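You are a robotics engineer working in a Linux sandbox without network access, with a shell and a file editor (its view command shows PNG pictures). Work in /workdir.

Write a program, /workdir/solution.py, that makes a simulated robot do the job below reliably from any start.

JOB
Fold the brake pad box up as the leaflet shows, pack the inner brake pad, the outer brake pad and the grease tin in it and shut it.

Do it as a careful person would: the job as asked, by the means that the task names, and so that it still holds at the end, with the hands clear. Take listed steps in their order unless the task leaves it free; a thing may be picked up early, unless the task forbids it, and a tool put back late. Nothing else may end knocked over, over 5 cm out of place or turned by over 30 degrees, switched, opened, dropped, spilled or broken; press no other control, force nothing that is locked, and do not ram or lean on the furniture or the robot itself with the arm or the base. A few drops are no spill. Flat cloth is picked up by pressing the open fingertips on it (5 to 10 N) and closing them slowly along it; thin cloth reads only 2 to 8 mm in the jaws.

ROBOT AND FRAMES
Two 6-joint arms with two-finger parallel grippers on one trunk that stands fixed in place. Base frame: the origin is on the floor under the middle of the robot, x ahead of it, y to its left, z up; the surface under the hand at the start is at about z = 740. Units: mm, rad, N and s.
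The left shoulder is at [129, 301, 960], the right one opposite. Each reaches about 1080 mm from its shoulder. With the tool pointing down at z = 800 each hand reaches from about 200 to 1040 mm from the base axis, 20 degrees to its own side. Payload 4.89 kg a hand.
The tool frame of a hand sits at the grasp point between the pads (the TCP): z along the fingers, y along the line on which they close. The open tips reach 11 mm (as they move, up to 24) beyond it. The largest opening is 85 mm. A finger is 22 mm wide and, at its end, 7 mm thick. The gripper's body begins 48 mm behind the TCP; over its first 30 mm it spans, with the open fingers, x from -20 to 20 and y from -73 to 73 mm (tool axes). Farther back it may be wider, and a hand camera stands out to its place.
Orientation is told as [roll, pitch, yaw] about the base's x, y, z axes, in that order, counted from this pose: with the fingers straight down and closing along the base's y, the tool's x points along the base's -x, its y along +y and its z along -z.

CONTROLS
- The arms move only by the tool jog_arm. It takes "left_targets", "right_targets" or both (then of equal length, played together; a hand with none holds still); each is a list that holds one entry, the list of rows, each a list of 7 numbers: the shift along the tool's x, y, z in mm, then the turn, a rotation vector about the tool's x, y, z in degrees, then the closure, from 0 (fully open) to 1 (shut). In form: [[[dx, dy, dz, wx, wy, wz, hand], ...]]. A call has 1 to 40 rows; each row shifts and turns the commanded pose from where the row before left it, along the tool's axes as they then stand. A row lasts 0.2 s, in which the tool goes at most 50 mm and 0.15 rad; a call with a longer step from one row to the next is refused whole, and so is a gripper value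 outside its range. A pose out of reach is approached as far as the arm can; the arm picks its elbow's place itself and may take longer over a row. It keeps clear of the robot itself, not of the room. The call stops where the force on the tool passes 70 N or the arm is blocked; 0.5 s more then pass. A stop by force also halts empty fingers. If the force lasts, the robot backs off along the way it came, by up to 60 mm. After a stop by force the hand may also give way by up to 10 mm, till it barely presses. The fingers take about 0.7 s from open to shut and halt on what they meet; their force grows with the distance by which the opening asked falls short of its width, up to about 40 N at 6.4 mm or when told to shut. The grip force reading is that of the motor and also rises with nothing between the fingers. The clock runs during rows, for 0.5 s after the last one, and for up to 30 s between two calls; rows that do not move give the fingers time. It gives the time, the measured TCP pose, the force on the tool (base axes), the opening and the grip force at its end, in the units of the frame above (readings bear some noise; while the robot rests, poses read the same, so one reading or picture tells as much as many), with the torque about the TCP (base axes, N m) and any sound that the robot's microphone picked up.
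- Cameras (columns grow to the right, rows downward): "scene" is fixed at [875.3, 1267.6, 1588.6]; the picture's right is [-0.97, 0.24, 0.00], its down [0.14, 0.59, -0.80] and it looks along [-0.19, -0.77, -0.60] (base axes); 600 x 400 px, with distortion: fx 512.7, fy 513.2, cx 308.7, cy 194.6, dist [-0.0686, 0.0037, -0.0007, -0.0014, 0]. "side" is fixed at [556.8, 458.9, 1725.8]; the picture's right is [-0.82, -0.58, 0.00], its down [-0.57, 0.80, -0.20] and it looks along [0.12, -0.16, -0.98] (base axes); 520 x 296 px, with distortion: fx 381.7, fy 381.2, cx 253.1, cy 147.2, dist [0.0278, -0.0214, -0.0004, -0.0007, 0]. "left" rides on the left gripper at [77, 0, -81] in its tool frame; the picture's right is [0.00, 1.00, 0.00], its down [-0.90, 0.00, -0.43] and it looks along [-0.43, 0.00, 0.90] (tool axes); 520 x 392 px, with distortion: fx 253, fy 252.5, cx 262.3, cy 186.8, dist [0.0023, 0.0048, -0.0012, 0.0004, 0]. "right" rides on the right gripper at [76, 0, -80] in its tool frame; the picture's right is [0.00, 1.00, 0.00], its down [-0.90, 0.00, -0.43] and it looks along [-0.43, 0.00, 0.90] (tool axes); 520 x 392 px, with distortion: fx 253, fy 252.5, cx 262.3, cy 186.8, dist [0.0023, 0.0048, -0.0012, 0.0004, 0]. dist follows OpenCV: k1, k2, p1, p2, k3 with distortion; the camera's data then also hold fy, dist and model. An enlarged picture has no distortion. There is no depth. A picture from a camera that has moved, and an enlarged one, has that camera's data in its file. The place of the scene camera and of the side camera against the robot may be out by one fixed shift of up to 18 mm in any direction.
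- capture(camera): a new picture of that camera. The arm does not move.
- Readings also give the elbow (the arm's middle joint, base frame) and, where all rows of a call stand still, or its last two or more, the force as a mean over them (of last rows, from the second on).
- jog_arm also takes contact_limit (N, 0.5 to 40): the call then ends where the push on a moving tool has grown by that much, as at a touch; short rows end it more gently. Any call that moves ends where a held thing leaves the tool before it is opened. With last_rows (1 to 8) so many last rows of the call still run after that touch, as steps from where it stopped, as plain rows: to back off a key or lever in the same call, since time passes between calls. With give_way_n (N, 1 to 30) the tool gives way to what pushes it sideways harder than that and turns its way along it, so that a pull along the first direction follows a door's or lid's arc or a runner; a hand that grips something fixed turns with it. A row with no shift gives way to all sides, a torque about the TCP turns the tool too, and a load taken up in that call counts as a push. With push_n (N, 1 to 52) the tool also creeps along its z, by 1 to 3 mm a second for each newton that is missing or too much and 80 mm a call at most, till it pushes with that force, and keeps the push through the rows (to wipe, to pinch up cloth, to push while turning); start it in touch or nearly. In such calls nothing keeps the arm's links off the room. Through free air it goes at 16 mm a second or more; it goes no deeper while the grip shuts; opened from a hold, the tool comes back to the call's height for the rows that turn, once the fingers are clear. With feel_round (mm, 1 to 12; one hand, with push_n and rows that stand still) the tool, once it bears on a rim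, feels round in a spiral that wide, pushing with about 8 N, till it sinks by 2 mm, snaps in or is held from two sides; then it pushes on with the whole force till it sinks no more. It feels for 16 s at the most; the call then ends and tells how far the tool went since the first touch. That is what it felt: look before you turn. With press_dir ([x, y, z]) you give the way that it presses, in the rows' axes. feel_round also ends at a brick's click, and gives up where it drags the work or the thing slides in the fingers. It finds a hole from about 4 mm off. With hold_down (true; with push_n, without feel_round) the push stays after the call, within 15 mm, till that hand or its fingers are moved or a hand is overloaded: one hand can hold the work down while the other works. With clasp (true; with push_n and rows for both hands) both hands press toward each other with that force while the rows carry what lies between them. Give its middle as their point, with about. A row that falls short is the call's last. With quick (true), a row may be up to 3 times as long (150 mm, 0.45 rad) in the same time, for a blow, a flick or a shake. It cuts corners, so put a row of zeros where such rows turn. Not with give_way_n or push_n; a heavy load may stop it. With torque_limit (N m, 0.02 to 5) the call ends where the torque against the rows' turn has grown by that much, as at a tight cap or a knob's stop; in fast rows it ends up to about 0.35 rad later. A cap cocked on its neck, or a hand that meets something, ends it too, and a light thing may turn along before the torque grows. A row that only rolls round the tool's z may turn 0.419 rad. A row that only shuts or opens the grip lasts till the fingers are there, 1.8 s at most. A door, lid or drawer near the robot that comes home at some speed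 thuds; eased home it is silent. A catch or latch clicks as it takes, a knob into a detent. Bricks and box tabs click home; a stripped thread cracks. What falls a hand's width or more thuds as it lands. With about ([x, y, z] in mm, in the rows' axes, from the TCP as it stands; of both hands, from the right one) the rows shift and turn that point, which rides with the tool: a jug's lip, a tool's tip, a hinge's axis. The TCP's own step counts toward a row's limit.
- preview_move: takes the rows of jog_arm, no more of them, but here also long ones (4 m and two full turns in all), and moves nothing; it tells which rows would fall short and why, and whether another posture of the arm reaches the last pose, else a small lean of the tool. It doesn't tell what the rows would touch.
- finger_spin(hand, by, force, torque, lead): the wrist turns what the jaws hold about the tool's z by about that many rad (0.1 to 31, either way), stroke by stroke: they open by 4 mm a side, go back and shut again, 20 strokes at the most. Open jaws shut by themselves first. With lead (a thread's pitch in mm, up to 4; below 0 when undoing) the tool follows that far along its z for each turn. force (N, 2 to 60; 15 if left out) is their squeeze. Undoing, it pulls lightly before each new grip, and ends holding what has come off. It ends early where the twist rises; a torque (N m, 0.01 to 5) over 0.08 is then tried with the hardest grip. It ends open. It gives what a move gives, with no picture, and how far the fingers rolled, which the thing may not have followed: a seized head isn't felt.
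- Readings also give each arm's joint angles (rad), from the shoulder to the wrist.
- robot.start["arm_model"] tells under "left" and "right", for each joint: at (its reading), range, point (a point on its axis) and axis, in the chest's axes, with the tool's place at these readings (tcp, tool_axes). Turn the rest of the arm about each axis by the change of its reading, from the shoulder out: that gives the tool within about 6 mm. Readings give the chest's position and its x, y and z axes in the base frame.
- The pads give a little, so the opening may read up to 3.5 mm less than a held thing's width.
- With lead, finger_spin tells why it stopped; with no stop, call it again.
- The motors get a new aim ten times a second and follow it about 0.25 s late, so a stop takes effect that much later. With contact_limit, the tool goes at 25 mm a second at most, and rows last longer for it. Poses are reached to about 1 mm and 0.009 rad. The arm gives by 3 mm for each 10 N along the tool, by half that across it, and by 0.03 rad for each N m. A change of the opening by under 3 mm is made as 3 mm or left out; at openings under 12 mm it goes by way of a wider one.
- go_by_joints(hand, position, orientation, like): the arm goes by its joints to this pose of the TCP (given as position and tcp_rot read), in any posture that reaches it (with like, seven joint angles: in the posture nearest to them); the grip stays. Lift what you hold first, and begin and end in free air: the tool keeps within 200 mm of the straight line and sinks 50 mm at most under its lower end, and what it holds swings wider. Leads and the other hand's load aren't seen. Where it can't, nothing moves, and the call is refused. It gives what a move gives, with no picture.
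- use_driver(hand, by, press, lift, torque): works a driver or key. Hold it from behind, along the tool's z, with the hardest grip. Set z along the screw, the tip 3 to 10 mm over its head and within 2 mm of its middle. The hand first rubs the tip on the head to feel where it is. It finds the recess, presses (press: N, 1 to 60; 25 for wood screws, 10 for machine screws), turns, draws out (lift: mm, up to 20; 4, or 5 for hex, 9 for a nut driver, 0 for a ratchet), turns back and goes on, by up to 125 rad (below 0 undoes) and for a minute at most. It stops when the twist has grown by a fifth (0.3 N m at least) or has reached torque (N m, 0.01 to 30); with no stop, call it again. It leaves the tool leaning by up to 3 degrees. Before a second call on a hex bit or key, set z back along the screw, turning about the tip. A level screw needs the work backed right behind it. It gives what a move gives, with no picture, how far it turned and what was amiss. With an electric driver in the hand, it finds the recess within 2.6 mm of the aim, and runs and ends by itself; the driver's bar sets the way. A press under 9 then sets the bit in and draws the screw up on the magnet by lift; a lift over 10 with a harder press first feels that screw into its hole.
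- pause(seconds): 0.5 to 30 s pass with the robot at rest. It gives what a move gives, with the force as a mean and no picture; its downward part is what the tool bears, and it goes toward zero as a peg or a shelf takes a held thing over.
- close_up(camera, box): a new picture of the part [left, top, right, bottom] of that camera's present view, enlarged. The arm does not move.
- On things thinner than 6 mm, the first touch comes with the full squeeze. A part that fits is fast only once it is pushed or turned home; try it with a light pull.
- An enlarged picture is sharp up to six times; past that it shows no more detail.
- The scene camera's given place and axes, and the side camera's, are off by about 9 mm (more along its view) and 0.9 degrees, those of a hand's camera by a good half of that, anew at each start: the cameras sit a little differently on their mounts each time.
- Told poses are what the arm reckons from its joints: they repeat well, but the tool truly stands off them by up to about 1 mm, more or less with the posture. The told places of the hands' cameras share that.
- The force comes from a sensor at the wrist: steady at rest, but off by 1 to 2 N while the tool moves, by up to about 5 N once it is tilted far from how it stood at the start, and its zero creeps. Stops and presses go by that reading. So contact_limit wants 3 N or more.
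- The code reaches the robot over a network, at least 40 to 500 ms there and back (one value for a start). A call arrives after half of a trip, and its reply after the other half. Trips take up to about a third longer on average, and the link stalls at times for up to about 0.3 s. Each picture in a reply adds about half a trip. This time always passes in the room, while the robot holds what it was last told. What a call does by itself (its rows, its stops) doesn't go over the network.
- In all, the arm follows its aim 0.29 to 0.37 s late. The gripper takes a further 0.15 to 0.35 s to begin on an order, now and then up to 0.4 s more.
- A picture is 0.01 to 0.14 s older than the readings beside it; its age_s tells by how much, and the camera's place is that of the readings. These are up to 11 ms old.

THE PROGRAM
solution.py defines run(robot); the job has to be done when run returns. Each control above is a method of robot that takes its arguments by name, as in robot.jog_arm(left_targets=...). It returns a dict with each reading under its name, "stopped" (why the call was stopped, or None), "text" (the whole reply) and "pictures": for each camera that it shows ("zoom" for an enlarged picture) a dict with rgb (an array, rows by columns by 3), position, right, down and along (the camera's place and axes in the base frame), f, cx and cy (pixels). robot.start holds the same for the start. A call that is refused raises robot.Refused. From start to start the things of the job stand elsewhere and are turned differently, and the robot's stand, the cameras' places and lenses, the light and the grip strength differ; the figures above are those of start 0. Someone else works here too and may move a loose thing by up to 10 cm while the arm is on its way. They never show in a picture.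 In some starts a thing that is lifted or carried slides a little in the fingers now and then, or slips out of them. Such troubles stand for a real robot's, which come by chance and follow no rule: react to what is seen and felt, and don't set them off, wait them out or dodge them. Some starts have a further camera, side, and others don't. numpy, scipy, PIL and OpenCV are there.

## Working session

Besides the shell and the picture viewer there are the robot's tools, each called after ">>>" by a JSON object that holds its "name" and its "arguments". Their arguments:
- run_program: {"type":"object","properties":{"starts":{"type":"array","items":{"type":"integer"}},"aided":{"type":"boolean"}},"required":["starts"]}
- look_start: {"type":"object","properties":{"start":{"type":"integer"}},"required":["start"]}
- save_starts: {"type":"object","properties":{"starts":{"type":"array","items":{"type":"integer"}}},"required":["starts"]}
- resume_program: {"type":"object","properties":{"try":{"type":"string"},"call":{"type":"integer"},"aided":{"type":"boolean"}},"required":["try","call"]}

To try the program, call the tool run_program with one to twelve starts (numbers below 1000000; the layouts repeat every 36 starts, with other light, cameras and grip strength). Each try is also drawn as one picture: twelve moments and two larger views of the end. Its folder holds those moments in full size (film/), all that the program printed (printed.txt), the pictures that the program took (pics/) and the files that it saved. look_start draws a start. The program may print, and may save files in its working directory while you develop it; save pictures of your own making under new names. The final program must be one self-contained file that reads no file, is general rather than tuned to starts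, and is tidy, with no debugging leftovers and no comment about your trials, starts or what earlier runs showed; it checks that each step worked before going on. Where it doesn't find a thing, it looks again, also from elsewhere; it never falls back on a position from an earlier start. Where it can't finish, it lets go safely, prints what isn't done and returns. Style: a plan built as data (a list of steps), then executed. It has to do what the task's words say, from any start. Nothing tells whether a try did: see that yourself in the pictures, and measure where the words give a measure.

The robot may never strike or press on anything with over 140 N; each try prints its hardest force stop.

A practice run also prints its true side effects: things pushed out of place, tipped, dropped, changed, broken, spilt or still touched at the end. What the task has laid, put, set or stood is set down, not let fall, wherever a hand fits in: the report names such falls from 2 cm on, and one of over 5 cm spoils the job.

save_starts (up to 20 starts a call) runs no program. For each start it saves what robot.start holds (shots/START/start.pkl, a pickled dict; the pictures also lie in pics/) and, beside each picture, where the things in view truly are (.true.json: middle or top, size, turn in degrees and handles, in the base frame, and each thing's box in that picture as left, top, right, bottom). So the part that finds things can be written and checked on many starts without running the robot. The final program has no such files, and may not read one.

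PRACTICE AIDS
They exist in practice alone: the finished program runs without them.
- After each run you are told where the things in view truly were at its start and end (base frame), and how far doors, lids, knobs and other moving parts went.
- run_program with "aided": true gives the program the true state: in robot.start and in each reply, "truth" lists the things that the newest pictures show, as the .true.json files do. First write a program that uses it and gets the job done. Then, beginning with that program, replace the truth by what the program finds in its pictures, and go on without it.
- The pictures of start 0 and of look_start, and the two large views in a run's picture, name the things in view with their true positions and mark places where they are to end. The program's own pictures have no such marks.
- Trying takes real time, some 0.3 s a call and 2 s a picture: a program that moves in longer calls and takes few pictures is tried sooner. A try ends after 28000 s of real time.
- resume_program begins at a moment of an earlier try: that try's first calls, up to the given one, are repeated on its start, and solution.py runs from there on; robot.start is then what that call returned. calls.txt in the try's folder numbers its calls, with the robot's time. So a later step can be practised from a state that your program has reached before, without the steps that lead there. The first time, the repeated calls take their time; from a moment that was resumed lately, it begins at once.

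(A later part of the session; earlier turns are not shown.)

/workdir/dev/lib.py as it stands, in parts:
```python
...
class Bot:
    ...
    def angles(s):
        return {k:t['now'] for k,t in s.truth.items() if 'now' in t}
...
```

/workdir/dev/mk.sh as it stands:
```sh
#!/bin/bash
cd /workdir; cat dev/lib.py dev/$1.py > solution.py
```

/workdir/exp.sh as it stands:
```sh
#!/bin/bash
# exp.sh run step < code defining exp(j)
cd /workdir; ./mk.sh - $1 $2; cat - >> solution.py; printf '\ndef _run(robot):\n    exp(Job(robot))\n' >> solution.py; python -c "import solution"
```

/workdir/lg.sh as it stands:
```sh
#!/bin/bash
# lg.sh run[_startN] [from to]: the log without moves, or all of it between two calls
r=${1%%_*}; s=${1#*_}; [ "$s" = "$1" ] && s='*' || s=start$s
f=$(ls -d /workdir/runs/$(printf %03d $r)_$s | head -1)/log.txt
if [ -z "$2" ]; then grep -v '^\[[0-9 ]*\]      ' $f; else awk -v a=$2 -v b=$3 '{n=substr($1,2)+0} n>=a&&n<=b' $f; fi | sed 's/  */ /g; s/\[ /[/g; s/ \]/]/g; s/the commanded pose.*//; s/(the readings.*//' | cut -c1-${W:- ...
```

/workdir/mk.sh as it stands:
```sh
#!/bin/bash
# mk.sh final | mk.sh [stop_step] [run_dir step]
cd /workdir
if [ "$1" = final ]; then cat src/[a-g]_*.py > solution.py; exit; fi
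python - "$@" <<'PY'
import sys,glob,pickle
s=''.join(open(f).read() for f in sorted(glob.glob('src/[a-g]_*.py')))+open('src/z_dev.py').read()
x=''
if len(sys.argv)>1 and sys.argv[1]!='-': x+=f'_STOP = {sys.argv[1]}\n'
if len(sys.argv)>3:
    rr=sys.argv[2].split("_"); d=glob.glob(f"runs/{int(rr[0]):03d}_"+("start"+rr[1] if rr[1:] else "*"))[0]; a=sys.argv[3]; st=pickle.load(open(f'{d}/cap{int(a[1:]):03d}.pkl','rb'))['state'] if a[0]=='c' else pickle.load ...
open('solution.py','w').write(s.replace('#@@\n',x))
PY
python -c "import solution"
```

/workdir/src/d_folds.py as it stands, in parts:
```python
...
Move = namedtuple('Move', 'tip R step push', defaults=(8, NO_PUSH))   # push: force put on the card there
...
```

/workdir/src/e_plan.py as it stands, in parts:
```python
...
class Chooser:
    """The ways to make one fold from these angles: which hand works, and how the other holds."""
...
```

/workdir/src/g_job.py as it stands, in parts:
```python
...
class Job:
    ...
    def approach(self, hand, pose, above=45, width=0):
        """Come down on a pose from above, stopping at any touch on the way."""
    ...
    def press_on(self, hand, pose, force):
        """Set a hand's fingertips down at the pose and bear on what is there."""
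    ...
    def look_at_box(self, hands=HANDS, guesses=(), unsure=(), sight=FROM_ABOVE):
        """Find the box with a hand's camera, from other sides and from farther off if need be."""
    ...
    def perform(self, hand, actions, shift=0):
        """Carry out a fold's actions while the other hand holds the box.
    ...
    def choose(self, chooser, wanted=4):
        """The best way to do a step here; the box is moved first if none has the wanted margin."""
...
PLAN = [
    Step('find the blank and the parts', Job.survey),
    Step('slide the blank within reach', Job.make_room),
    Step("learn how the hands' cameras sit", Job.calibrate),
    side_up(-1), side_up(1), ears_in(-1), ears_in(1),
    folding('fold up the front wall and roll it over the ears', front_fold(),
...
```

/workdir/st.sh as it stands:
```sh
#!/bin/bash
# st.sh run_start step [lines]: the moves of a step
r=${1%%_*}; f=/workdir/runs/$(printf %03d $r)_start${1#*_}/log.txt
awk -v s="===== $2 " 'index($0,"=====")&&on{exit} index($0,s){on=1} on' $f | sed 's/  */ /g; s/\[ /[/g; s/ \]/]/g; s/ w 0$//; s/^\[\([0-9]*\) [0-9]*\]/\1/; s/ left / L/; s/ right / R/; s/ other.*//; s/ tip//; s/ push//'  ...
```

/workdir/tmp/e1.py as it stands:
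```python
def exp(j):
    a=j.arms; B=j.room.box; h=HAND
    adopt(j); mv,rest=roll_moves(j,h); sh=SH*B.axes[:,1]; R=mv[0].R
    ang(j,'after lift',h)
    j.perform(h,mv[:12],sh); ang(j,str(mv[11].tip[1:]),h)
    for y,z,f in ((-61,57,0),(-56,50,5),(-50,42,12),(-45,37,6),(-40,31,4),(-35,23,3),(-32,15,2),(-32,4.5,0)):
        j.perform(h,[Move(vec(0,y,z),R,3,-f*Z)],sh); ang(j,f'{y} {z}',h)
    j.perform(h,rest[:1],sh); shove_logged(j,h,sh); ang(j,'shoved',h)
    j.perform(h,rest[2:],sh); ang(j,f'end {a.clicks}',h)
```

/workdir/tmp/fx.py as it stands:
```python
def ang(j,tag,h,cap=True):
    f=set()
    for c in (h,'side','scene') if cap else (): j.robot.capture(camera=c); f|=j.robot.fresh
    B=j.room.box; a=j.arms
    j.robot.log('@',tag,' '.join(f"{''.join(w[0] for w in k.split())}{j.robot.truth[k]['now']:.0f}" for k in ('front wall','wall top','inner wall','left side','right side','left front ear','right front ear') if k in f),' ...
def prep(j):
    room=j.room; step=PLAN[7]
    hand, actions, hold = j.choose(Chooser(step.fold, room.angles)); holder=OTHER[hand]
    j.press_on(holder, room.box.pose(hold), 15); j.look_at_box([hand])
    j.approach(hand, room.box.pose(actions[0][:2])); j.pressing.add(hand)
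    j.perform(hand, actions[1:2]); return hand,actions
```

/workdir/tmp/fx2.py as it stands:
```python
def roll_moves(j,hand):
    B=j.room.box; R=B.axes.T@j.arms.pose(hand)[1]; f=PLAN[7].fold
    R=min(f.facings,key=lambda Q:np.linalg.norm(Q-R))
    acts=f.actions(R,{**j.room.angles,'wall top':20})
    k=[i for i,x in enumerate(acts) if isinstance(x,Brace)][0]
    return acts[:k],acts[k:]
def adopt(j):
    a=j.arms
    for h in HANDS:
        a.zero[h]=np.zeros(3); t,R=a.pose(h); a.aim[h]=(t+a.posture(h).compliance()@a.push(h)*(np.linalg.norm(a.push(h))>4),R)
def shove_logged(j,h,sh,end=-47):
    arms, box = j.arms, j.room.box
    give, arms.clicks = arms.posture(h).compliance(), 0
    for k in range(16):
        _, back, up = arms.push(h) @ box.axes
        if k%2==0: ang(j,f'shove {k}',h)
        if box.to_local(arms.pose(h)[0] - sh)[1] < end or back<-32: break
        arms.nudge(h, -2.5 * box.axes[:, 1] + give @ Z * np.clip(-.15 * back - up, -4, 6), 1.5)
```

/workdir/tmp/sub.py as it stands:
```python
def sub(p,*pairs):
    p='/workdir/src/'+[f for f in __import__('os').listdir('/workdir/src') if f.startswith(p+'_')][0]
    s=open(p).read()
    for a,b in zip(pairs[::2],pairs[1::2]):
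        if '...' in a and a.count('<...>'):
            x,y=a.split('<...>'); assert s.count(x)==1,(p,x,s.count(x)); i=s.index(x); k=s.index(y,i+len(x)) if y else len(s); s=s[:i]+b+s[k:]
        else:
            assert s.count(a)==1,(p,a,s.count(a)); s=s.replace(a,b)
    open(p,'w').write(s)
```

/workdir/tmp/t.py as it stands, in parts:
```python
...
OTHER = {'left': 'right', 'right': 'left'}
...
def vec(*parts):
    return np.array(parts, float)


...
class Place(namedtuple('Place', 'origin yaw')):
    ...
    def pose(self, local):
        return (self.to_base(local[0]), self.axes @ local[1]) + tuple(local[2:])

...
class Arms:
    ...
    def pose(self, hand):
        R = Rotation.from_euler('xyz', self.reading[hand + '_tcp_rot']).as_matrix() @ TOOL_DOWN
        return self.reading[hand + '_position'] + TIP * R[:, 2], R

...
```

>>> {"name": "resume_program", "arguments": {"try": "091_start82", "call": 215, "aided": true}}

```text
start 82: the program ran to its end; ended at 624 s after 79 calls; force stops 0; side effects: pad box is still touched; picture: runs/095_start82/film.png
truly, at the start (base frame, mm): brake pad box middle [724.0, -54.0, 741.0], turned 91.0 degrees; inner brake pad middle [916.0, -284.0, 749.0], turned -2.0 degrees; brake pad box inside top [722.0, -54.0, 743.0], turned 91.0 degrees; outer brake pad middle [705.0, -301.0, 749.0], turned -43.0 degrees; grease tin middle [577.0, -296.0, 749.0], turned 173.0 degrees; brake pad box right lid wing middle [532.0, 45.0, 741.0], turned to 0.0 degrees (shut 90.0, open 0.0); brake pad box right back ear middle [626.0, 56.0, 741.0], turned to 0.0 degrees (shut 90.0, open 0.0); box leaflet middle [727.0, -484.0, 873.0], turned 180.0 degrees; brake pad box lid middle [537.0, -59.0, 741.0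], turned to 0.0 degrees (shut 90.0, open 0.0); brake pad box right side middle [721.0, 59.0, 741.0], turned to 0.0 degrees (shut 90.0, open 0.0); brake pad box back wall middle [628.0, -56.0, 741.0], turned to -0.0 degrees (shut 90.0, open 0.0); brake pad box lid flap middle [451.0, -61.0, 741.0], turned to 0.0 degrees (shut 90.0, open 0.0); brake pad box left lid wing middle [537.0, -162.0, 741.0], turned to 0.0 degrees (shut 90.0, open 0.0); brake pad box left back ear middle [631.0, -169.0, 741.0], turned to 0.0 degrees (shut 90.0, open 0.0); brake pad box right front ear middle [819.0, 61.0, 741.0], turned to -0.0 degrees (shut 90.0, open 0.0); brake pad box left side middle [726.0, -167.0, 741.0], turned to 0.0 degrees (shut 90.0, open 0.0)
truly, at the end (base frame, mm): brake pad box middle [633.0, -77.0, 741.0], turned 102.0 degrees; inner brake pad middle [916.0, -284.0, 749.0], turned -2.0 degrees; brake pad box inside top [631.0, -77.0, 743.0], turned 102.0 degrees; outer brake pad middle [705.0, -301.0, 749.0], turned -43.0 degrees; grease tin middle [577.0, -296.0, 749.0], turned 173.0 degrees; brake pad box wall top middle [702.0, -62.0, 785.0], turned to 88.8 degrees (shut 90.0, open 0.0); brake pad box back wall middle [539.0, -97.0, 741.0], turned to 0.3 degrees (shut 90.0, open 0.0); brake pad box inner wall middle [698.0, -62.0, 764.0], turned to 90.2 degrees (shut 90.0, open 0.0); brake pad box front wall middle [705.0, -61.0, 763.0], turned to 89.3 degrees (shut 90.0, open 0.0); brake pad box left back ear middle [577.0, -158.0, 763.0], turned to 86.8 degrees (shut 90.0, open 0.0); brake pad box right back ear middle [548.0, -27.0, 762.0], turned to 86.4 degrees (shut 90.0, open 0.0); brake pad box right front ear middle [688.0, 1.0, 762.0], turned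 to 89.6 degrees (shut 90.0, open 0.0); brake pad box left side middle [652.0, -166.0, 763.0], turned to 90.6 degrees (shut 90.0, open 0.0); brake pad box right side middle [613.0, 12.0, 763.0], turned to 91.8 degrees (shut 90.0, open 0.0); brake pad box lid middle [451.0, -117.0, 742.0], turned to -0.2 degrees (shut 90.0, open 0.0); brake pad box left lid wing middle [470.0, -218.0, 742.0], turned to 0.1 degrees (shut 90.0, open 0.0)
truly, parts that move: brake pad box right lid wing turns from 90 (shut) to 0 (open) degrees: 0 at the start, 0 to 0 on the way, 0 at the end; brake pad box right back ear turns from 90 (shut) to 0 (open) degrees: 0 at the start, 0 to 86.5 on the way, 86.4 at the end; brake pad box lid turns from 90 (shut) to 0 (open) degrees: 0 at the start, -0.2 to 0 on the way, -0.2 at the end; brake pad box right side turns from 90 (shut) to 0 (open) degrees: 0 at the start, 0 to 92.1 on the way, 91.8 at the end; brake pad box back wall turns from 90 (shut) to 0 (open) degrees: -0 at the start, -0 to 0.3 on the way, 0.3 at the end; brake pad box lid flap turns from 90 (shut) to 0 (open) degrees: 0 at the start, 0 to 0 on the way, 0 at the end; brake pad box left lid wing turns from 90 (shut) to 0 (open) degrees: 0 at the start, 0 to 0.1 on the way, 0.1 at the end; brake pad box left back ear turns from 90 (shut) to 0 (open) degrees: 0 at the start, 0 to 86.9 on the way, 86.8 at the end
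```

```bash
cd /workdir; grep '@\|TROUB' runs/095_start82/log.txt | sed 's/ls[0-9].*tip/tip/' | cut -c1-150; ./st.sh 85_47 7 30 | grep -n "L18" -A2;  ./lg.sh 85_47 | grep "===== 7" -A2 | cut -c1-100
```

```text
[195 545] @ after lift fw0 wt6 iw21 tip [-183.5   35.9] F [-0.6 -0.1]
[200 558] @ [-73.  62.] fw75 wt19 iw53 tip [-75.2  64.1] F [ 1.9 -3.5]
[204 560] @ -61 57 fw86 wt19 iw58 tip [-62.   59.2] F [ 0.1 -5.2]
[208 562] @ -56 50 fw91 wt20 iw70 tip [-57.2  52.1] F [  0.8 -10.5]
[212 564] @ -50 42 fw85 wt76 iw62 tip [-49.1  38.9] F [-2.  -8.5]
[216 566] @ -45 37 fw85 wt76 iw62 tip [-45.6  35.2] F [-1.1 -5.1]
[220 568] @ -40 31 fw85 wt76 iw62 tip [-40.2  30.4] F [-0.9 -4.1]
[224 570] @ -35 23 fw86 wt78 iw64 tip [-34.7  21.7] F [-1.4 -4.2]
[228 572] @ -32 15 fw86 wt80 iw64 tip [-31.9  13.8] F [-2.3 -1.4]
[232 574] @ -32 4.5 fw86 wt79 iw66 tip [-32.1   4. ] F [-2.4 -1. ]
[236 575] @ shove 0 fw86 wt79 iw67 tip [-32.3   3.9] F [-2.5 -1.3]
[241 578] @ shove 2 fw87 wt77 iw72 tip [-34.5   3.1] F [-10.4   0.5]
[246 581] @ shove 4 fw88 wt75 iw86 tip [-41.7   3.2] F [-5.5  2. ]
[251 584] @ shove 6 fw89 wt75 iw94 tip [-46.6   3.2] F [-5.   0.1]
[255 585] @ shoved fw89 wt74 iw96 tip [-47.7   3.5] F [-8.6 -0.2]
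[271 623] @ end 2 fw89 wt89 iw90 tip [-72.9  60.9] F [-0.1  0. ]
21:229 L18 [0.6 -155.6 37.5] aim [0.8 -151.8 34.2] [-0.1 8. -4.7]
22-231 L4 [0.3 -183.6 35.4] aim [0.6 -183.5 35.4] [0.4 -0.1 -0.2]
23-234 L83 [-0.1 -30.9 5.5] aim [-0. -32.1 4.5] [0.6 -2.5 -1.9]
[208 584] ===== 7 fold up the front wall and roll it over the ears
[215 600] see share 1.00 moved 1.1 box [588.4 171.1] 94.2 err [-1. -0.4] 0.2 | ls=93/92 lfe=89/87 lb
[245 680] SOUND heard: click, click
```

```bash
cd /workdir; (cat tmp/fx.py tmp/fx2.py tmp/e1.py; echo "HAND='left';SH=-.1") | ./exp.sh 85_47 7
```

```text
runs/085_start47 call 208
```

>>> {"name": "resume_program", "arguments": {"try": "085_start47", "call": 231, "aided": true}}

```text
start 47: the program ran to its end; ended at 732 s after 79 calls; force stops 0; side effects: pad box is still touched; picture: runs/096_start47/film.png
truly, at the start (base frame, mm): brake pad box middle [678.0, 478.0, 741.0], turned 100.0 degrees; inner brake pad middle [901.0, 339.0, 749.0], turned -68.0 degrees; brake pad box inside top [676.0, 478.0, 743.0], turned 100.0 degrees; outer brake pad middle [825.0, 248.0, 749.0], turned -98.0 degrees; grease tin middle [593.0, 237.0, 749.0], turned -80.0 degrees; brake pad box lid middle [495.0, 445.0, 741.0], turned to -0.0 degrees (shut 90.0, open 0.0); brake pad box right lid wing middle [474.0, 547.0, 741.0], turned to 0.0 degrees (shut 90.0, open 0.0); brake pad box lid flap middle [410.0, 430.0, 741.0], turned to 0.0 degrees (shut 90.0, open 0.0); brake pad box back wall middle [584.0, 461.0, 741.0], turned to -0.0 degrees (shut 90.0, open 0.0); brake pad box right back ear middle [565.0, 573.0, 741.0], turned to 0.0 degrees (shut 90.0, open 0.0); brake pad box left lid wing middle [510.0, 343.0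, 741.0], turned to 0.0 degrees (shut 90.0, open 0.0); brake pad box left back ear middle [604.0, 350.0, 741.0], turned to 0.0 degrees (shut 90.0, open 0.0); brake pad box right side middle [658.0, 589.0, 741.0], turned to 0.0 degrees (shut 90.0, open 0.0); brake pad box left side middle [698.0, 367.0, 741.0], turned to 0.0 degrees (shut 90.0, open 0.0); box leaflet middle [927.0, 102.0, 873.0], turned -135.0 degrees; brake pad box front wall middle [772.0, 495.0, 741.0], turned to -0.0 degrees (shut 90.0, open 0.0)
truly, at the end (base frame, mm): brake pad box middle [589.0, 172.0, 741.0], turned 94.0 degrees; inner brake pad middle [901.0, 339.0, 749.0], turned -68.0 degrees; brake pad box inside top [588.0, 172.0, 743.0], turned 94.0 degrees; outer brake pad middle [946.0, 473.0, 749.0], turned -98.0 degrees; grease tin middle [608.0, -34.0, 749.0], turned -80.0 degrees; brake pad box wall top middle [660.0, 177.0, 785.0], turned to 90.1 degrees (shut 90.0, open 0.0); brake pad box left back ear middle [522.0, 100.0, 762.0], turned to 87.8 degrees (shut 90.0, open 0.0); brake pad box inner wall middle [656.0, 176.0, 763.0], turned to 89.0 degrees (shut 90.0, open 0.0); brake pad box front wall middle [663.0, 177.0, 763.0], turned to 89.3 degrees (shut 90.0, open 0.0); brake pad box back wall middle [494.0, 165.0, 741.0], turned to 0.3 degrees (shut 90.0, open 0.0); brake pad box left side middle [596.0, 81.0, 763.0], turned to 91.5 degrees (shut 90.0, open 0.0); brake pad box right back ear middle [513.0, 233.0, 762.0], turned to 88.8 degrees (shut 90.0, open 0.0); brake pad box right side middle [583.0, 262.0, 763.0], turned to 91.7 degrees (shut 90.0, open 0.0); brake pad box lid middle [403.0, 158.0, 742.0], turned to -0.3 degrees (shut 90.0, open 0.0); brake pad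 box left lid wing middle [408.0, 55.0, 742.0], turned to 0.2 degrees (shut 90.0, open 0.0); brake pad box right lid wing middle [393.0, 261.0, 742.0], turned to 0.0 degrees (shut 90.0, open 0.0)
truly, parts that move: brake pad box lid turns from 90 (shut) to 0 (open) degrees: -0 at the start, -0.3 to -0 on the way, -0.3 at the end; brake pad box right lid wing turns from 90 (shut) to 0 (open) degrees: 0 at the start, 0 to 0 on the way, 0 at the end; brake pad box lid flap turns from 90 (shut) to 0 (open) degrees: 0 at the start, 0 to 0 on the way, 0 at the end; brake pad box back wall turns from 90 (shut) to 0 (open) degrees: -0 at the start, -0 to 0.3 on the way, 0.3 at the end; brake pad box right back ear turns from 90 (shut) to 0 (open) degrees: 0 at the start, -78.9 to 158.3 on the way, 88.8 at the end; brake pad box left lid wing turns from 90 (shut) to 0 (open) degrees: 0 at the start, 0 to 0.2 on the way, 0.2 at the end; brake pad box left back ear turns from 90 (shut) to 0 (open) degrees: 0 at the start, -78.9 to 156 on the way, 87.8 at the end; brake pad box right side turns from 90 (shut) to 0 (open) degrees: 0 at the start, 0 to 161.2 on the way, 91.7 at the end
```

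```bash
cd /workdir; grep '@\|TROUB' runs/096_start47/log.txt | cut -c1-150
```

```text
[211 640] @ after lift fw0 wt20 iw1 ls92 rs92 lfe87 rfe88 tip [-184.5   35.6] F [-0.5 -0.1]
[216 655] @ [-73.  62.] fw75 wt56 iw8 ls92 rs92 lfe89 rfe89 tip [-74.5  64.2] F [ 1.7 -2.5]
[220 658] @ -61 57 fw86 wt59 iw8 ls92 rs92 lfe90 rfe90 tip [-62.   59.3] F [ 0.3 -4.7]
[224 662] @ -56 50 fw90 wt73 iw10 ls92 rs92 lfe90 rfe90 tip [-56.2  50.5] F [ 2.1 -4.8]
[228 666] @ -50 42 fw91 wt98 iw5 ls92 rs92 lfe92 tip [-51.  43.] F [  3.4 -12.9]
[232 669] @ -45 37 fw91 wt99 iw11 ls92 rs92 lfe92 tip [-46.1  40.6] F [  1.6 -13.4]
[236 672] @ -40 31 fw91 wt99 iw25 ls92 rs92 lfe92 tip [-40.3  33.5] F [-1.3 -9.7]
[240 675] @ -35 23 fw91 wt99 iw34 ls92 rs92 lfe91 tip [-34.4  24.1] F [-1.7 -5. ]
[244 678] @ -32 15 fw91 wt99 iw41 ls92 rs92 lfe90 tip [-31.6  16. ] F [-2.1 -3.5]
[248 682] @ -32 4.5 fw90 wt98 iw44 ls92 rs92 lfe90 tip [-30.7   5.1] F [-3.3 -1.4]
[252 685] @ shove 0 fw90 wt98 iw44 ls92 rs92 lfe90 tip [-30.9   4.9] F [-3.  -1.5]
[257 690] @ shove 2 fw88 wt98 iw51 ls92 rs92 lfe90 tip [-34.7   2.8] F [-6.3  2.9]
[262 694] @ shove 4 fw88 wt98 iw58 ls92 rs92 lfe90 tip [-38.4   2.5] F [-8.8  0.5]
[267 698] @ shove 6 fw88 wt96 iw63 ls92 rs92 lfe90 tip [-40.5   3.2] F [-17.5  -0.2]
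[272 703] @ shove 8 fw89 wt77 iw91 ls92 rs92 lfe90 tip [-47.6   4.9] F [-15.2   0.4]
[275 703] @ shoved fw89 wt76 iw93 ls92 rs92 lfe90 tip [-47.6   4.9] F [-15.2   0.4]
[287 730] @ end 2 fw89 wt90 iw89 ls92 rs92 lfe90 tip [-71.   62.5] F [0.3 0.4]
```

```bash
cd /workdir; grep -n "def front_fold" -A28 src/d_folds.py; grep -n "def raise_edge" -A26 src/d_folds.py
```

```text
89:def front_fold():
90-    """Roll the wall top and the inner wall over the ears and seat the tabs in their slots."""
91-    def roll(R):
92-        return [Move(vec(0, -183, 30), R), Move(vec(0, -183, 5), R)] + [Move(vec(0, y, z), R, 3) for y, z in (
93-            (-182, 1), (-173, 1), (-167, 8), (-161, 14), (-151, 24), (-136, 38), (-121, 50), (-106, 59), (-89, 63),
94-            (-73, 62), (-61, 57), (-52, 50), (-33, 38), (-32, 30), (-32, 4.5))]
95-
96-    def roll_again(R):
97-        """Creases that have been folded once are soft: a leant finger's corner draws the wall along."""
98-        over = [Move(vec(0, y + FINGER * cos(lean), z + FINGER * sin(lean)), tool(R[:, 0], -Y, lean), 3)
99-                for y, z, lean in ((-95, 33, 28), (-92, 39, 28), (-84, 42.5, 28), (-76, 45, 28), (-67, 44.5, 28),
100-                                   (-61, 42, 24), (-56, 38, 16), (-51, 32, 8), (-46, 24, 0), (-43, 15, 0), (-43, 4.5, 0))]
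101-        return [Move(vec(0, -150, 30), R), Brace(-30 * Z), Sweep(push_over(-74 * Y, -Y, 47, R, 90, 38)[1:] + over, 30)]
102-
103-    def actions(R, angles):
104-        bent = angles['front wall'] + angles['wall top'] + angles['inner wall']
105-        done = raise_edge(-117 * Y, -Y, 47, R, ((8, 17), (28, 11)), (20, 56), 56) if bent < 12 else []
106-        done += roll(R) if bent < 75 else roll_again(R)
107-        stroke = [Move(vec(0, y, z), R, 1.5, vec(0, -ahead, up)) for y, z, ahead, up in (
108-            (-50, 9, 12, 6), (-52, 15, 12, 5), (-54.4, 16.6, 19, 3), (-54.7, 15.5, 24, -12), (-54.7, 9.3, 24, -14))]
109-        return done + [Brace(10 * Y - 48 * Z), Shove(-47), Seat(stroke + [Dwell(.5)]),
110-                       Move(vec(0, -48, 9), R, 3), Brace(-30 * Z), Move(vec(0, -44, 60), R),
111-                       Move(vec(0, -70, 58), R), Move(vec(0, -70, 46), R, 3, -22 * Z), Press(-22 * Z, 43, 49.5, 2),
112-                       Move(vec(0, -70, 62), R, 4)]
113-    return Fold(either_way(-Y), actions, [(x, 40) for x in (0, -20, 20, -40, 40)], [{}])
114-
115-
116-def wing_fold(s):
117-    """Crease the wing flat, then ease it back to just past upright so that it slips inside the side."""
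23:def raise_edge(hinge, out, length, R, forces=((36, 20), (52, 10)), checks=(36,), top=52, clear=6, angle=0):
24-    """Lift a panel that lies flat, or nearly, by pressing a finger's side on its free edge and swinging up.
25-
26-    forces are pairs of an angle and the force along the panel there; checks are the angles
27-    at which the edge has to be felt on the finger still.
28-    """
29-    def beside(reach, z):
30-        return hinge + out * (reach + FINGER) + z * Z
31-
32-    def swung(t):
33-        push = -np.interp(t, *zip(*forces)) * (cos(t) * out + sin(t) * Z) - 3 * Z
34-        return Move(beside(length * cos(t), length * (sin(t) - sin(angle))), R, 4, push)
35-    edge, squeeze, start = length * cos(angle), -forces[0][1] * out - 4 * Z, Move(beside(length + clear, 12), R)
36-    first = [start, Move(beside(length + clear, 3), R, 5), Move(beside(length + clear, 0), R, 1.5, -4 * Z),
37-             Feel(-4 * Z, Z), Move(beside(length + clear, .8), R), Move(beside(edge, .8), R, 4),
38-             Move(beside(edge, 0), R, 1.5, -8 * Z), Feel(-8 * Z, Z),
39-             Move(beside(edge, 0), R, 2, squeeze), Feel(squeeze, None)]
40-    swing = np.arange(angle, top + 1, 2)
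41-    *stages, rest = ([swung(t) for t in part] for part in np.split(swing, np.searchsorted(swing, checks, 'right')))
42-    away = Move(beside(length + 8, length * sin(top) - 4), R)
43-    return [start, Brace(5 * out - 45 * Z), Lift(first, stages, rest + [Dwell(1.5), away], out)]
44-
45-
46-def push_over(hinge, out, length, R, end, radius):
47-    """Push a panel that stands off the table on to the angle end."""
48-    def behind(t):
49-        if t < 90:
```

```bash
cd /workdir/tmp; python - <<'EOF'
from sub import sub
sub('d', """        return [Move(vec(0, -183, 30), R), Move(vec(0, -183, 5), R)] + [Move(vec(0, y, z), R, 3) for y, z in (
            (-182, 1), (-173, 1), (-167, 8), (-161, 14), (-151, 24), (-136, 38), (-121, 50), (-106, 59), (-89, 63),
            (-73, 62), (-61, 57), (-52, 50), (-33, 38), (-32, 30), (-32, 4.5))]
""", """        \"\"\"The finger bears down close behind the top, so that both of its creases give.\"\"\"
        up = [Move(vec(0, y, z), R, 3) for y, z in ((-182, 1), (-173, 1), (-167, 8), (-161, 14), (-151, 24), (-136, 38),
                                                    (-121, 50), (-106, 59), (-89, 63), (-73, 62), (-61, 57))]
        down = [Move(vec(0, y, z), R, 3, -force * Z) for y, z, force in (
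            (-56, 50, 5), (-50, 42, 12), (-45, 37, 6), (-40, 31, 4), (-35, 23, 3), (-32, 15, 2), (-32, 4.5, 0))]
        return [Move(vec(0, -183, 30), R), Move(vec(0, -183, 5), R)] + up + down
""", "((8, 17), (28, 11)), (20, 56), 56)", "((8, 17), (28, 7)), (20, 56), 56)",
"""((-95, 33, 28), (-92, 39, 28), (-84, 42.5, 28), (-76, 45, 28), (-67, 44.5, 28),
                                   (-61, 42, 24), (-56, 38, 16), (-51, 32, 8), (-46, 24, 0), (-43, 15, 0), (-43, 4.5, 0))]""",
"""((-95, 33, 28), (-95, 44, 28), (-86, 46, 28), (-77, 46.5, 28), (-67, 44.5, 28),
                                   (-61, 40, 24), (-56, 36, 16), (-51, 30, 8), (-46, 22, 0), (-43, 14, 0), (-43, 4.5, 0))]""")
EOF
cd ..; cat > tmp/e2.py <<'EOF'
def exp(j):
    a=j.arms; room=j.room; step=PLAN[7]; room.angles.update(ANG)
    hand, actions, hold = j.choose(Chooser(step.fold, room.angles)); holder=OTHER[hand]
    j.press_on(holder, room.box.pose(hold), 15); j.look_at_box([hand])
    j.approach(hand, room.box.pose(actions[0][:2])); j.pressing.add(hand); ang(j,'start',hand)
    k=[i for i,x in enumerate(actions) if isinstance(x,Shove)][0]
    for x in actions[1:k]:
        if isinstance(x,Sweep):
            j.perform(hand,[x._replace(moves=x.moves[:-11])]); ang(j,'up',hand)
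            for m in x.moves[-11:]: j.perform(hand,[x._replace(moves=[m])]); ang(j,str(m.tip[1:]),hand)
        else:
            j.perform(hand,[x])
            if isinstance(x,Move) and x.tip[1]>-125: ang(j,str(x.tip[1:]),hand)
    shove_logged(j,hand,0); ang(j,'shoved',hand)
    j.perform(hand,actions[k+1:]); ang(j,f'end {a.clicks}',hand)
EOF
(cat tmp/fx.py tmp/fx2.py tmp/e2.py; echo "ANG={'front wall':1,'wall top':4,'inner wall':31}") | ./exp.sh 85_46 c243
```

```text
runs/085_start46 call 243
```

>>> {"name": "resume_program", "arguments": {"try": "085_start46", "call": 243, "aided": true}}

```text
start 46: the program ran to its end; ended at 767 s after 106 calls; force stops 0; side effects: pad box is still touched; pad box front is still touched; picture: runs/097_start46/film.png
truly, at the start (base frame, mm): brake pad box middle [724.0, -54.0, 741.0], turned 91.0 degrees; inner brake pad middle [916.0, -284.0, 749.0], turned -2.0 degrees; brake pad box inside top [722.0, -54.0, 743.0], turned 91.0 degrees; outer brake pad middle [705.0, -301.0, 749.0], turned -43.0 degrees; grease tin middle [577.0, -296.0, 749.0], turned 173.0 degrees; brake pad box right lid wing middle [532.0, 45.0, 741.0], turned to 0.0 degrees (shut 90.0, open 0.0); brake pad box right back ear middle [626.0, 56.0, 741.0], turned to 0.0 degrees (shut 90.0, open 0.0); brake pad box lid middle [537.0, -59.0, 741.0], turned to 0.0 degrees (shut 90.0, open 0.0); brake pad box right side middle [721.0, 59.0, 741.0], turned to 0.0 degrees (shut 90.0, open 0.0); brake pad box back wall middle [628.0, -56.0, 741.0], turned to -0.0 degrees (shut 90.0, open 0.0); brake pad box lid flap middle [451.0, -61.0, 741.0], turned to 0.0 degrees (shut 90.0, open 0.0); brake pad box left lid wing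 middle [537.0, -162.0, 741.0], turned to 0.0 degrees (shut 90.0, open 0.0); box leaflet middle [727.0, -484.0, 873.0], turned 180.0 degrees; brake pad box left back ear middle [631.0, -169.0, 741.0], turned to 0.0 degrees (shut 90.0, open 0.0); brake pad box right front ear middle [819.0, 61.0, 741.0], turned to -0.0 degrees (shut 90.0, open 0.0); brake pad box front wall middle [819.0, -52.0, 741.0], turned to -0.0 degrees (shut 90.0, open 0.0)
truly, at the end (base frame, mm): brake pad box middle [632.0, -73.0, 741.0], turned 103.0 degrees; inner brake pad middle [916.0, -284.0, 749.0], turned -2.0 degrees; brake pad box inside top [631.0, -74.0, 743.0], turned 103.0 degrees; outer brake pad middle [705.0, -301.0, 749.0], turned -43.0 degrees; grease tin middle [416.0, -346.0, 749.0], turned 173.0 degrees; brake pad box front wall middle [726.0, -52.0, 743.0], turned to 3.9 degrees (shut 90.0, open 0.0); brake pad box left back ear middle [578.0, -154.0, 762.0], turned to 88.3 degrees (shut 90.0, open 0.0); brake pad box inner wall middle [752.0, -46.0, 770.0], turned to 51.3 degrees (shut 90.0, open 0.0); brake pad box wall top middle [749.0, -46.0, 747.0], turned to 33.9 degrees (shut 90.0, open 0.0); brake pad box right front ear middle [688.0, 5.0, 762.0], turned to 87.3 degrees (shut 90.0, open 0.0); brake pad box back wall middle [539.0, -95.0, 741.0], turned to 0.3 degrees (shut 90.0, open 0.0); brake pad box left front ear middle [717.0, -119.0, 763.0], turned to 86.3 degrees (shut 90.0, open 0.0); brake pad box left side middle [653.0, -162.0, 763.0], turned to 90.8 degrees (shut 90.0, open 0.0); brake pad box right back ear middle [547.0, -24.0, 762.0], turned to 86.7 degrees (shut 90.0, open 0.0); brake pad box right side middle [612.0, 16.0, 763.0], turned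 to 91.3 degrees (shut 90.0, open 0.0); brake pad box lid middle [451.0, -115.0, 742.0], turned to -0.3 degrees (shut 90.0, open 0.0)
truly, parts that move: brake pad box right lid wing turns from 90 (shut) to 0 (open) degrees: 0 at the start, 0 to 0 on the way, 0 at the end; brake pad box right back ear turns from 90 (shut) to 0 (open) degrees: 0 at the start, 0 to 86.9 on the way, 86.7 at the end; brake pad box lid turns from 90 (shut) to 0 (open) degrees: 0 at the start, -0.3 to 0 on the way, -0.3 at the end; brake pad box right side turns from 90 (shut) to 0 (open) degrees: 0 at the start, 0 to 92.1 on the way, 91.3 at the end; brake pad box back wall turns from 90 (shut) to 0 (open) degrees: -0 at the start, -0 to 0.3 on the way, 0.3 at the end; brake pad box lid flap turns from 90 (shut) to 0 (open) degrees: 0 at the start, 0 to 0.1 on the way, 0.1 at the end; brake pad box left lid wing turns from 90 (shut) to 0 (open) degrees: 0 at the start, 0 to 0.1 on the way, 0.1 at the end; brake pad box left back ear turns from 90 (shut) to 0 (open) degrees: 0 at the start, 0 to 88.4 on the way, 88.3 at the end
Traceback (most recent call last):
  File "solution.py", line 2165, in run
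    try: _run(R)
         ~~~~^^^
  File "solution.py", line 2216, in _run
    exp(Job(robot))
    ~~~^^^^^^^^^^^^
  File "solution.py", line 2212, in exp
    j.perform(hand,actions[k+1:]); ang(j,f'end {a.clicks}',hand)
    ~~~~~~~~~^^^^^^^^^^^^^^^^^^^^
  File "solution.py", line 1776, in perform
    raise Trouble("the fold doesn't go home")
<run_path>.Trouble: the fold doesn't go home
```

```bash
cd /workdir; grep '@\|TROUB' runs/097_start46/log.txt | sed 's/ls[0-9].*tip/tip/' | cut -c1-150
```

```text
[256 674] @ start fw-0 wt0 iw36 tip [-183.    30.3] F [-0.2 -1.1]
[267 688] @ [-121.   50.] fw28 wt9 iw67 tip [-123.2   50.5] F [3.4 0.1]
[271 691] @ [-106.   59.] fw46 wt9 iw66 tip [-107.4   59.7] F [ 3.4 -1.5]
[275 693] @ [-89.  63.] fw61 wt9 iw64 tip [-91.2  64.3] F [ 3.2 -1.8]
[279 696] @ [-73.  62.] fw77 wt9 iw64 tip [-74.   63.6] F [ 2.1 -2.4]
[283 698] @ [-61.  57.] fw88 wt9 iw67 tip [-61.6  59.3] F [ 0.8 -3.9]
[287 700] @ [-56.  50.] fw91 wt13 iw76 tip [-57.9  52.2] F [ 4.2 -8.5]
[291 703] @ [-50.  42.] fw82 wt62 iw73 tip [-48.7  38.8] F [-1.3 -8. ]
[295 704] @ [-45.  37.] fw82 wt61 iw73 tip [-44.3  35.9] F [-0.1 -4.6]
[299 706] @ [-40.  31.] fw83 wt62 iw75 tip [-39.9  30.8] F [-0.6 -5.4]
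[303 708] @ [-35.  23.] fw84 wt63 iw78 tip [-35.1  23. ] F [-0.8 -4.2]
[307 710] @ [-32.  15.] fw82 wt59 iw76 tip [-30.1  13.7] F [-2.5 -2.3]
[311 712] @ [-32.    4.5] fw81 wt55 iw78 tip [-30.6   5.7] F [-4.5 -3.3]
[316 716] @ shove 0 fw81 wt55 iw78 tip [-30.5   5.7] F [-3.8 -2.9]
[321 719] @ shove 2 fw81 wt51 iw83 tip [-31.2   5.6] F [-15.9  -0.9]
[326 722] @ shove 4 fw81 wt43 iw90 tip [-32.8   7. ] F [-26.   -1.1]
[331 726] @ shove 6 fw50 wt35 iw52 tip [-51.3  18.8] F [-0.  0.]
[334 726] @ shoved fw50 wt35 iw52 tip [-51.3  18.8] F [-0.  0.]
[349 767] TROUBLE the fold doesn't go home ['_run_code', '<module>', 'run', '_run', 'exp', 'perform']
```

```bash
cd /workdir/tmp; python - <<'EOF'
from sub import sub
sub('d', "(-56, 50, 5), (-50, 42, 12), (-45, 37, 6)", "(-61, 52, 5), (-63, 48, 14), (-57, 45.5, 24), (-50, 42, 12), (-45, 37, 6)")
EOF
cd ..; (cat tmp/fx.py tmp/fx2.py tmp/e2.py; echo "ANG={'front wall':1,'wall top':4,'inner wall':31}") | ./exp.sh 85_46 c243
```

```text
runs/085_start46 call 243
```

>>> {"name": "resume_program", "arguments": {"try": "085_start46", "call": 243, "aided": true}}

```text
start 46: the program ran to its end; ended at 769 s after 113 calls; force stops 0; side effects: pad box is still touched; pad box front is still touched; picture: runs/098_start46/film.png
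truly, at the start (base frame, mm): brake pad box middle [724.0, -54.0, 741.0], turned 91.0 degrees; inner brake pad middle [916.0, -284.0, 749.0], turned -2.0 degrees; brake pad box inside top [722.0, -54.0, 743.0], turned 91.0 degrees; outer brake pad middle [705.0, -301.0, 749.0], turned -43.0 degrees; grease tin middle [577.0, -296.0, 749.0], turned 173.0 degrees; brake pad box right lid wing middle [532.0, 45.0, 741.0], turned to 0.0 degrees (shut 90.0, open 0.0); brake pad box right back ear middle [626.0, 56.0, 741.0], turned to 0.0 degrees (shut 90.0, open 0.0); brake pad box lid middle [537.0, -59.0, 741.0], turned to 0.0 degrees (shut 90.0, open 0.0); brake pad box right side middle [721.0, 59.0, 741.0], turned to 0.0 degrees (shut 90.0, open 0.0); brake pad box back wall middle [628.0, -56.0, 741.0], turned to -0.0 degrees (shut 90.0, open 0.0); brake pad box lid flap middle [451.0, -61.0, 741.0], turned to 0.0 degrees (shut 90.0, open 0.0); brake pad box left lid wing middle [537.0, -162.0, 741.0], turned to 0.0 degrees (shut 90.0, open 0.0); box leaflet middle [727.0, -484.0, 873.0], turned 180.0 degrees; brake pad box left back ear middle [631.0, -169.0, 741.0], turned to 0.0 degrees (shut 90.0, open 0.0); brake pad box right front ear middle [819.0, 61.0, 741.0], turned to -0.0 degrees (shut 90.0, open 0.0); brake pad box front wall middle [819.0, -52.0, 741.0], turned to -0.0 degrees (shut 90.0, open 0.0)
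truly, at the end (base frame, mm): brake pad box middle [630.0, -73.0, 741.0], turned 104.0 degrees; inner brake pad middle [916.0, -284.0, 749.0], turned -2.0 degrees; brake pad box inside top [628.0, -73.0, 743.0], turned 104.0 degrees; outer brake pad middle [705.0, -301.0, 749.0], turned -43.0 degrees; grease tin middle [416.0, -346.0, 749.0], turned 173.0 degrees; brake pad box front wall middle [723.0, -49.0, 742.0], turned to 2.1 degrees (shut 90.0, open 0.0); brake pad box wall top middle [747.0, -43.0, 745.0], turned to 22.1 degrees (shut 90.0, open 0.0); brake pad box left back ear middle [577.0, -155.0, 763.0], turned to 88.3 degrees (shut 90.0, open 0.0); brake pad box inner wall middle [753.0, -42.0, 767.0], turned to 55.1 degrees (shut 90.0, open 0.0); brake pad box right front ear middle [684.0, 7.0, 762.0], turned to 87.3 degrees (shut 90.0, open 0.0); brake pad box left front ear middle [716.0, -117.0, 763.0], turned to 86.3 degrees (shut 90.0, open 0.0); brake pad box back wall middle [537.0, -96.0, 741.0], turned to 0.3 degrees (shut 90.0, open 0.0); brake pad box left side middle [652.0, -161.0, 763.0], turned to 90.5 degrees (shut 90.0, open 0.0); brake pad box right back ear middle [544.0, -26.0, 762.0], turned to 86.7 degrees (shut 90.0, open 0.0); brake pad box right side middle [608.0, 15.0, 763.0], turned to 91.7 degrees (shut 90.0, open 0.0); brake pad box lid middle [449.0, -118.0, 742.0], turned to -0.3 degrees (shut 90.0, open 0.0)
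truly, parts that move: brake pad box right lid wing turns from 90 (shut) to 0 (open) degrees: 0 at the start, 0 to 0 on the way, 0 at the end; brake pad box right back ear turns from 90 (shut) to 0 (open) degrees: 0 at the start, 0 to 86.8 on the way, 86.7 at the end; brake pad box lid turns from 90 (shut) to 0 (open) degrees: 0 at the start, -0.3 to 0 on the way, -0.3 at the end; brake pad box right side turns from 90 (shut) to 0 (open) degrees: 0 at the start, 0 to 92 on the way, 91.7 at the end; brake pad box back wall turns from 90 (shut) to 0 (open) degrees: -0 at the start, -0 to 0.3 on the way, 0.3 at the end; brake pad box lid flap turns from 90 (shut) to 0 (open) degrees: 0 at the start, 0 to 0.1 on the way, 0.1 at the end; brake pad box left lid wing turns from 90 (shut) to 0 (open) degrees: 0 at the start, 0 to 0.1 on the way, 0.1 at the end; brake pad box left back ear turns from 90 (shut) to 0 (open) degrees: 0 at the start, 0 to 88.4 on the way, 88.3 at the end
Traceback (most recent call last):
  File "solution.py", line 2165, in run
    try: _run(R)
         ~~~~^^^
  File "solution.py", line 2216, in _run
    exp(Job(robot))
    ~~~^^^^^^^^^^^^
  File "solution.py", line 2212, in exp
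    j.perform(hand,actions[k+1:]); ang(j,f'end {a.clicks}',hand)
    ~~~~~~~~~^^^^^^^^^^^^^^^^^^^^
  File "solution.py", line 1776, in perform
    raise Trouble("the fold doesn't go home")
<run_path>.Trouble: the fold doesn't go home
```

```bash
cd /workdir; grep '@\|TROUB' runs/098_start46/log.txt | sed 's/ls[0-9].*tip/tip/' | cut -c1-150 | tail -n +5
```

```text
[279 696] @ [-73.  62.] fw77 wt9 iw65 tip [-74.6  63.1] F [ 2.1 -2.2]
[283 698] @ [-61.  57.] fw88 wt9 iw68 tip [-61.8  58.5] F [ 0.9 -3.1]
[287 700] @ [-61.  52.] fw88 wt11 iw81 tip [-60.8  52.5] F [-1.  -8.2]
[291 702] @ [-63.  48.] fw84 wt12 iw86 tip [-63.6  51.8] F [  0.6 -24.2]
[295 704] @ [-57.   45.5] fw91 wt16 iw84 tip [-57.9  51.1] F [  1.4 -36.6]
[299 706] @ [-50.  42.] fw83 wt47 iw93 tip [-48.4  37.4] F [-1.3 -7.6]
[303 708] @ [-45.  37.] fw83 wt45 iw93 tip [-44.4  34.2] F [-0.8 -4.4]
[307 710] @ [-40.  31.] fw83 wt45 iw94 tip [-39.6  29.8] F [-1.1 -4.5]
[311 712] @ [-35.  23.] fw84 wt45 iw97 tip [-34.8  22. ] F [-0.7 -3.8]
[315 714] @ [-32.  15.] fw50 wt22 iw56 tip [-32.4  12.8] F [ 0.1 -0.1]
[319 716] @ [-32.    4.5] fw50 wt22 iw56 tip [-32.6   3.2] F [-0.2 -0.4]
[324 720] @ shove 0 fw50 wt22 iw56 tip [-32.3   3.5] F [-0.4 -0.3]
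[329 722] @ shove 2 fw50 wt22 iw56 tip [-37.8   4. ] F [-0.1  0. ]
[334 725] @ shove 4 fw50 wt22 iw56 tip [-42.9   3.9] F [-0.2  0.1]
[339 728] @ shove 6 fw50 wt22 iw56 tip [-47.8   4.1] F [-0.5 -0.4]
[342 728] @ shoved fw50 wt22 iw56 tip [-47.8   4.1] F [-0.5 -0.4]
[356 769] TROUBLE the fold doesn't go home ['_run_code', '<module>', 'run', '_run', 'exp', 'perform']
```

```bash
cd /workdir; grep -n "(-61, 52, 5)" -n src/*.py; cat mk.sh; wc -l src/*.py
```

```text
src/d_folds.py:96:            (-61, 52, 5), (-63, 48, 14), (-57, 45.5, 24), (-50, 42, 12), (-45, 37, 6), (-40, 31, 4), (-35, 23, 3), (-32, 15, 2), (-32, 4.5, 0))]
#!/bin/bash
# mk.sh final | mk.sh [stop_step] [run_dir step]
cd /workdir
if [ "$1" = final ]; then cat src/[a-g]_*.py > solution.py; exit; fi
python - "$@" <<'PY'
import sys,glob,pickle
s=''.join(open(f).read() for f in sorted(glob.glob('src/[a-g]_*.py')))+open('src/z_dev.py').read()
x=''
if len(sys.argv)>1 and sys.argv[1]!='-': x+=f'_STOP = {sys.argv[1]}\n'
if len(sys.argv)>3:
    rr=sys.argv[2].split("_"); d=glob.glob(f"runs/{int(rr[0]):03d}_"+("start"+rr[1] if rr[1:] else "*"))[0]; a=sys.argv[3]; st=pickle.load(open(f'{d}/cap{int(a[1:]):03d}.pkl','rb'))['state'] if a[0]=='c' else pickle.load(open(f'{d}/state{int(a):02d}.pkl','rb')); x+=f'_RESUME = {st!r}\n'; print(d,'call',st['n'])
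open('solution.py','w').write(s.replace('#@@\n',x))
PY
python -c "import solution"
   152 src/a_base.py
   115 src/b_box.py
   305 src/c_see.py
   206 src/d_folds.py
   505 src/e_plan.py
   103 src/f_arms.py
   658 src/g_job.py
   124 src/z_dev.py
  2168 total
```

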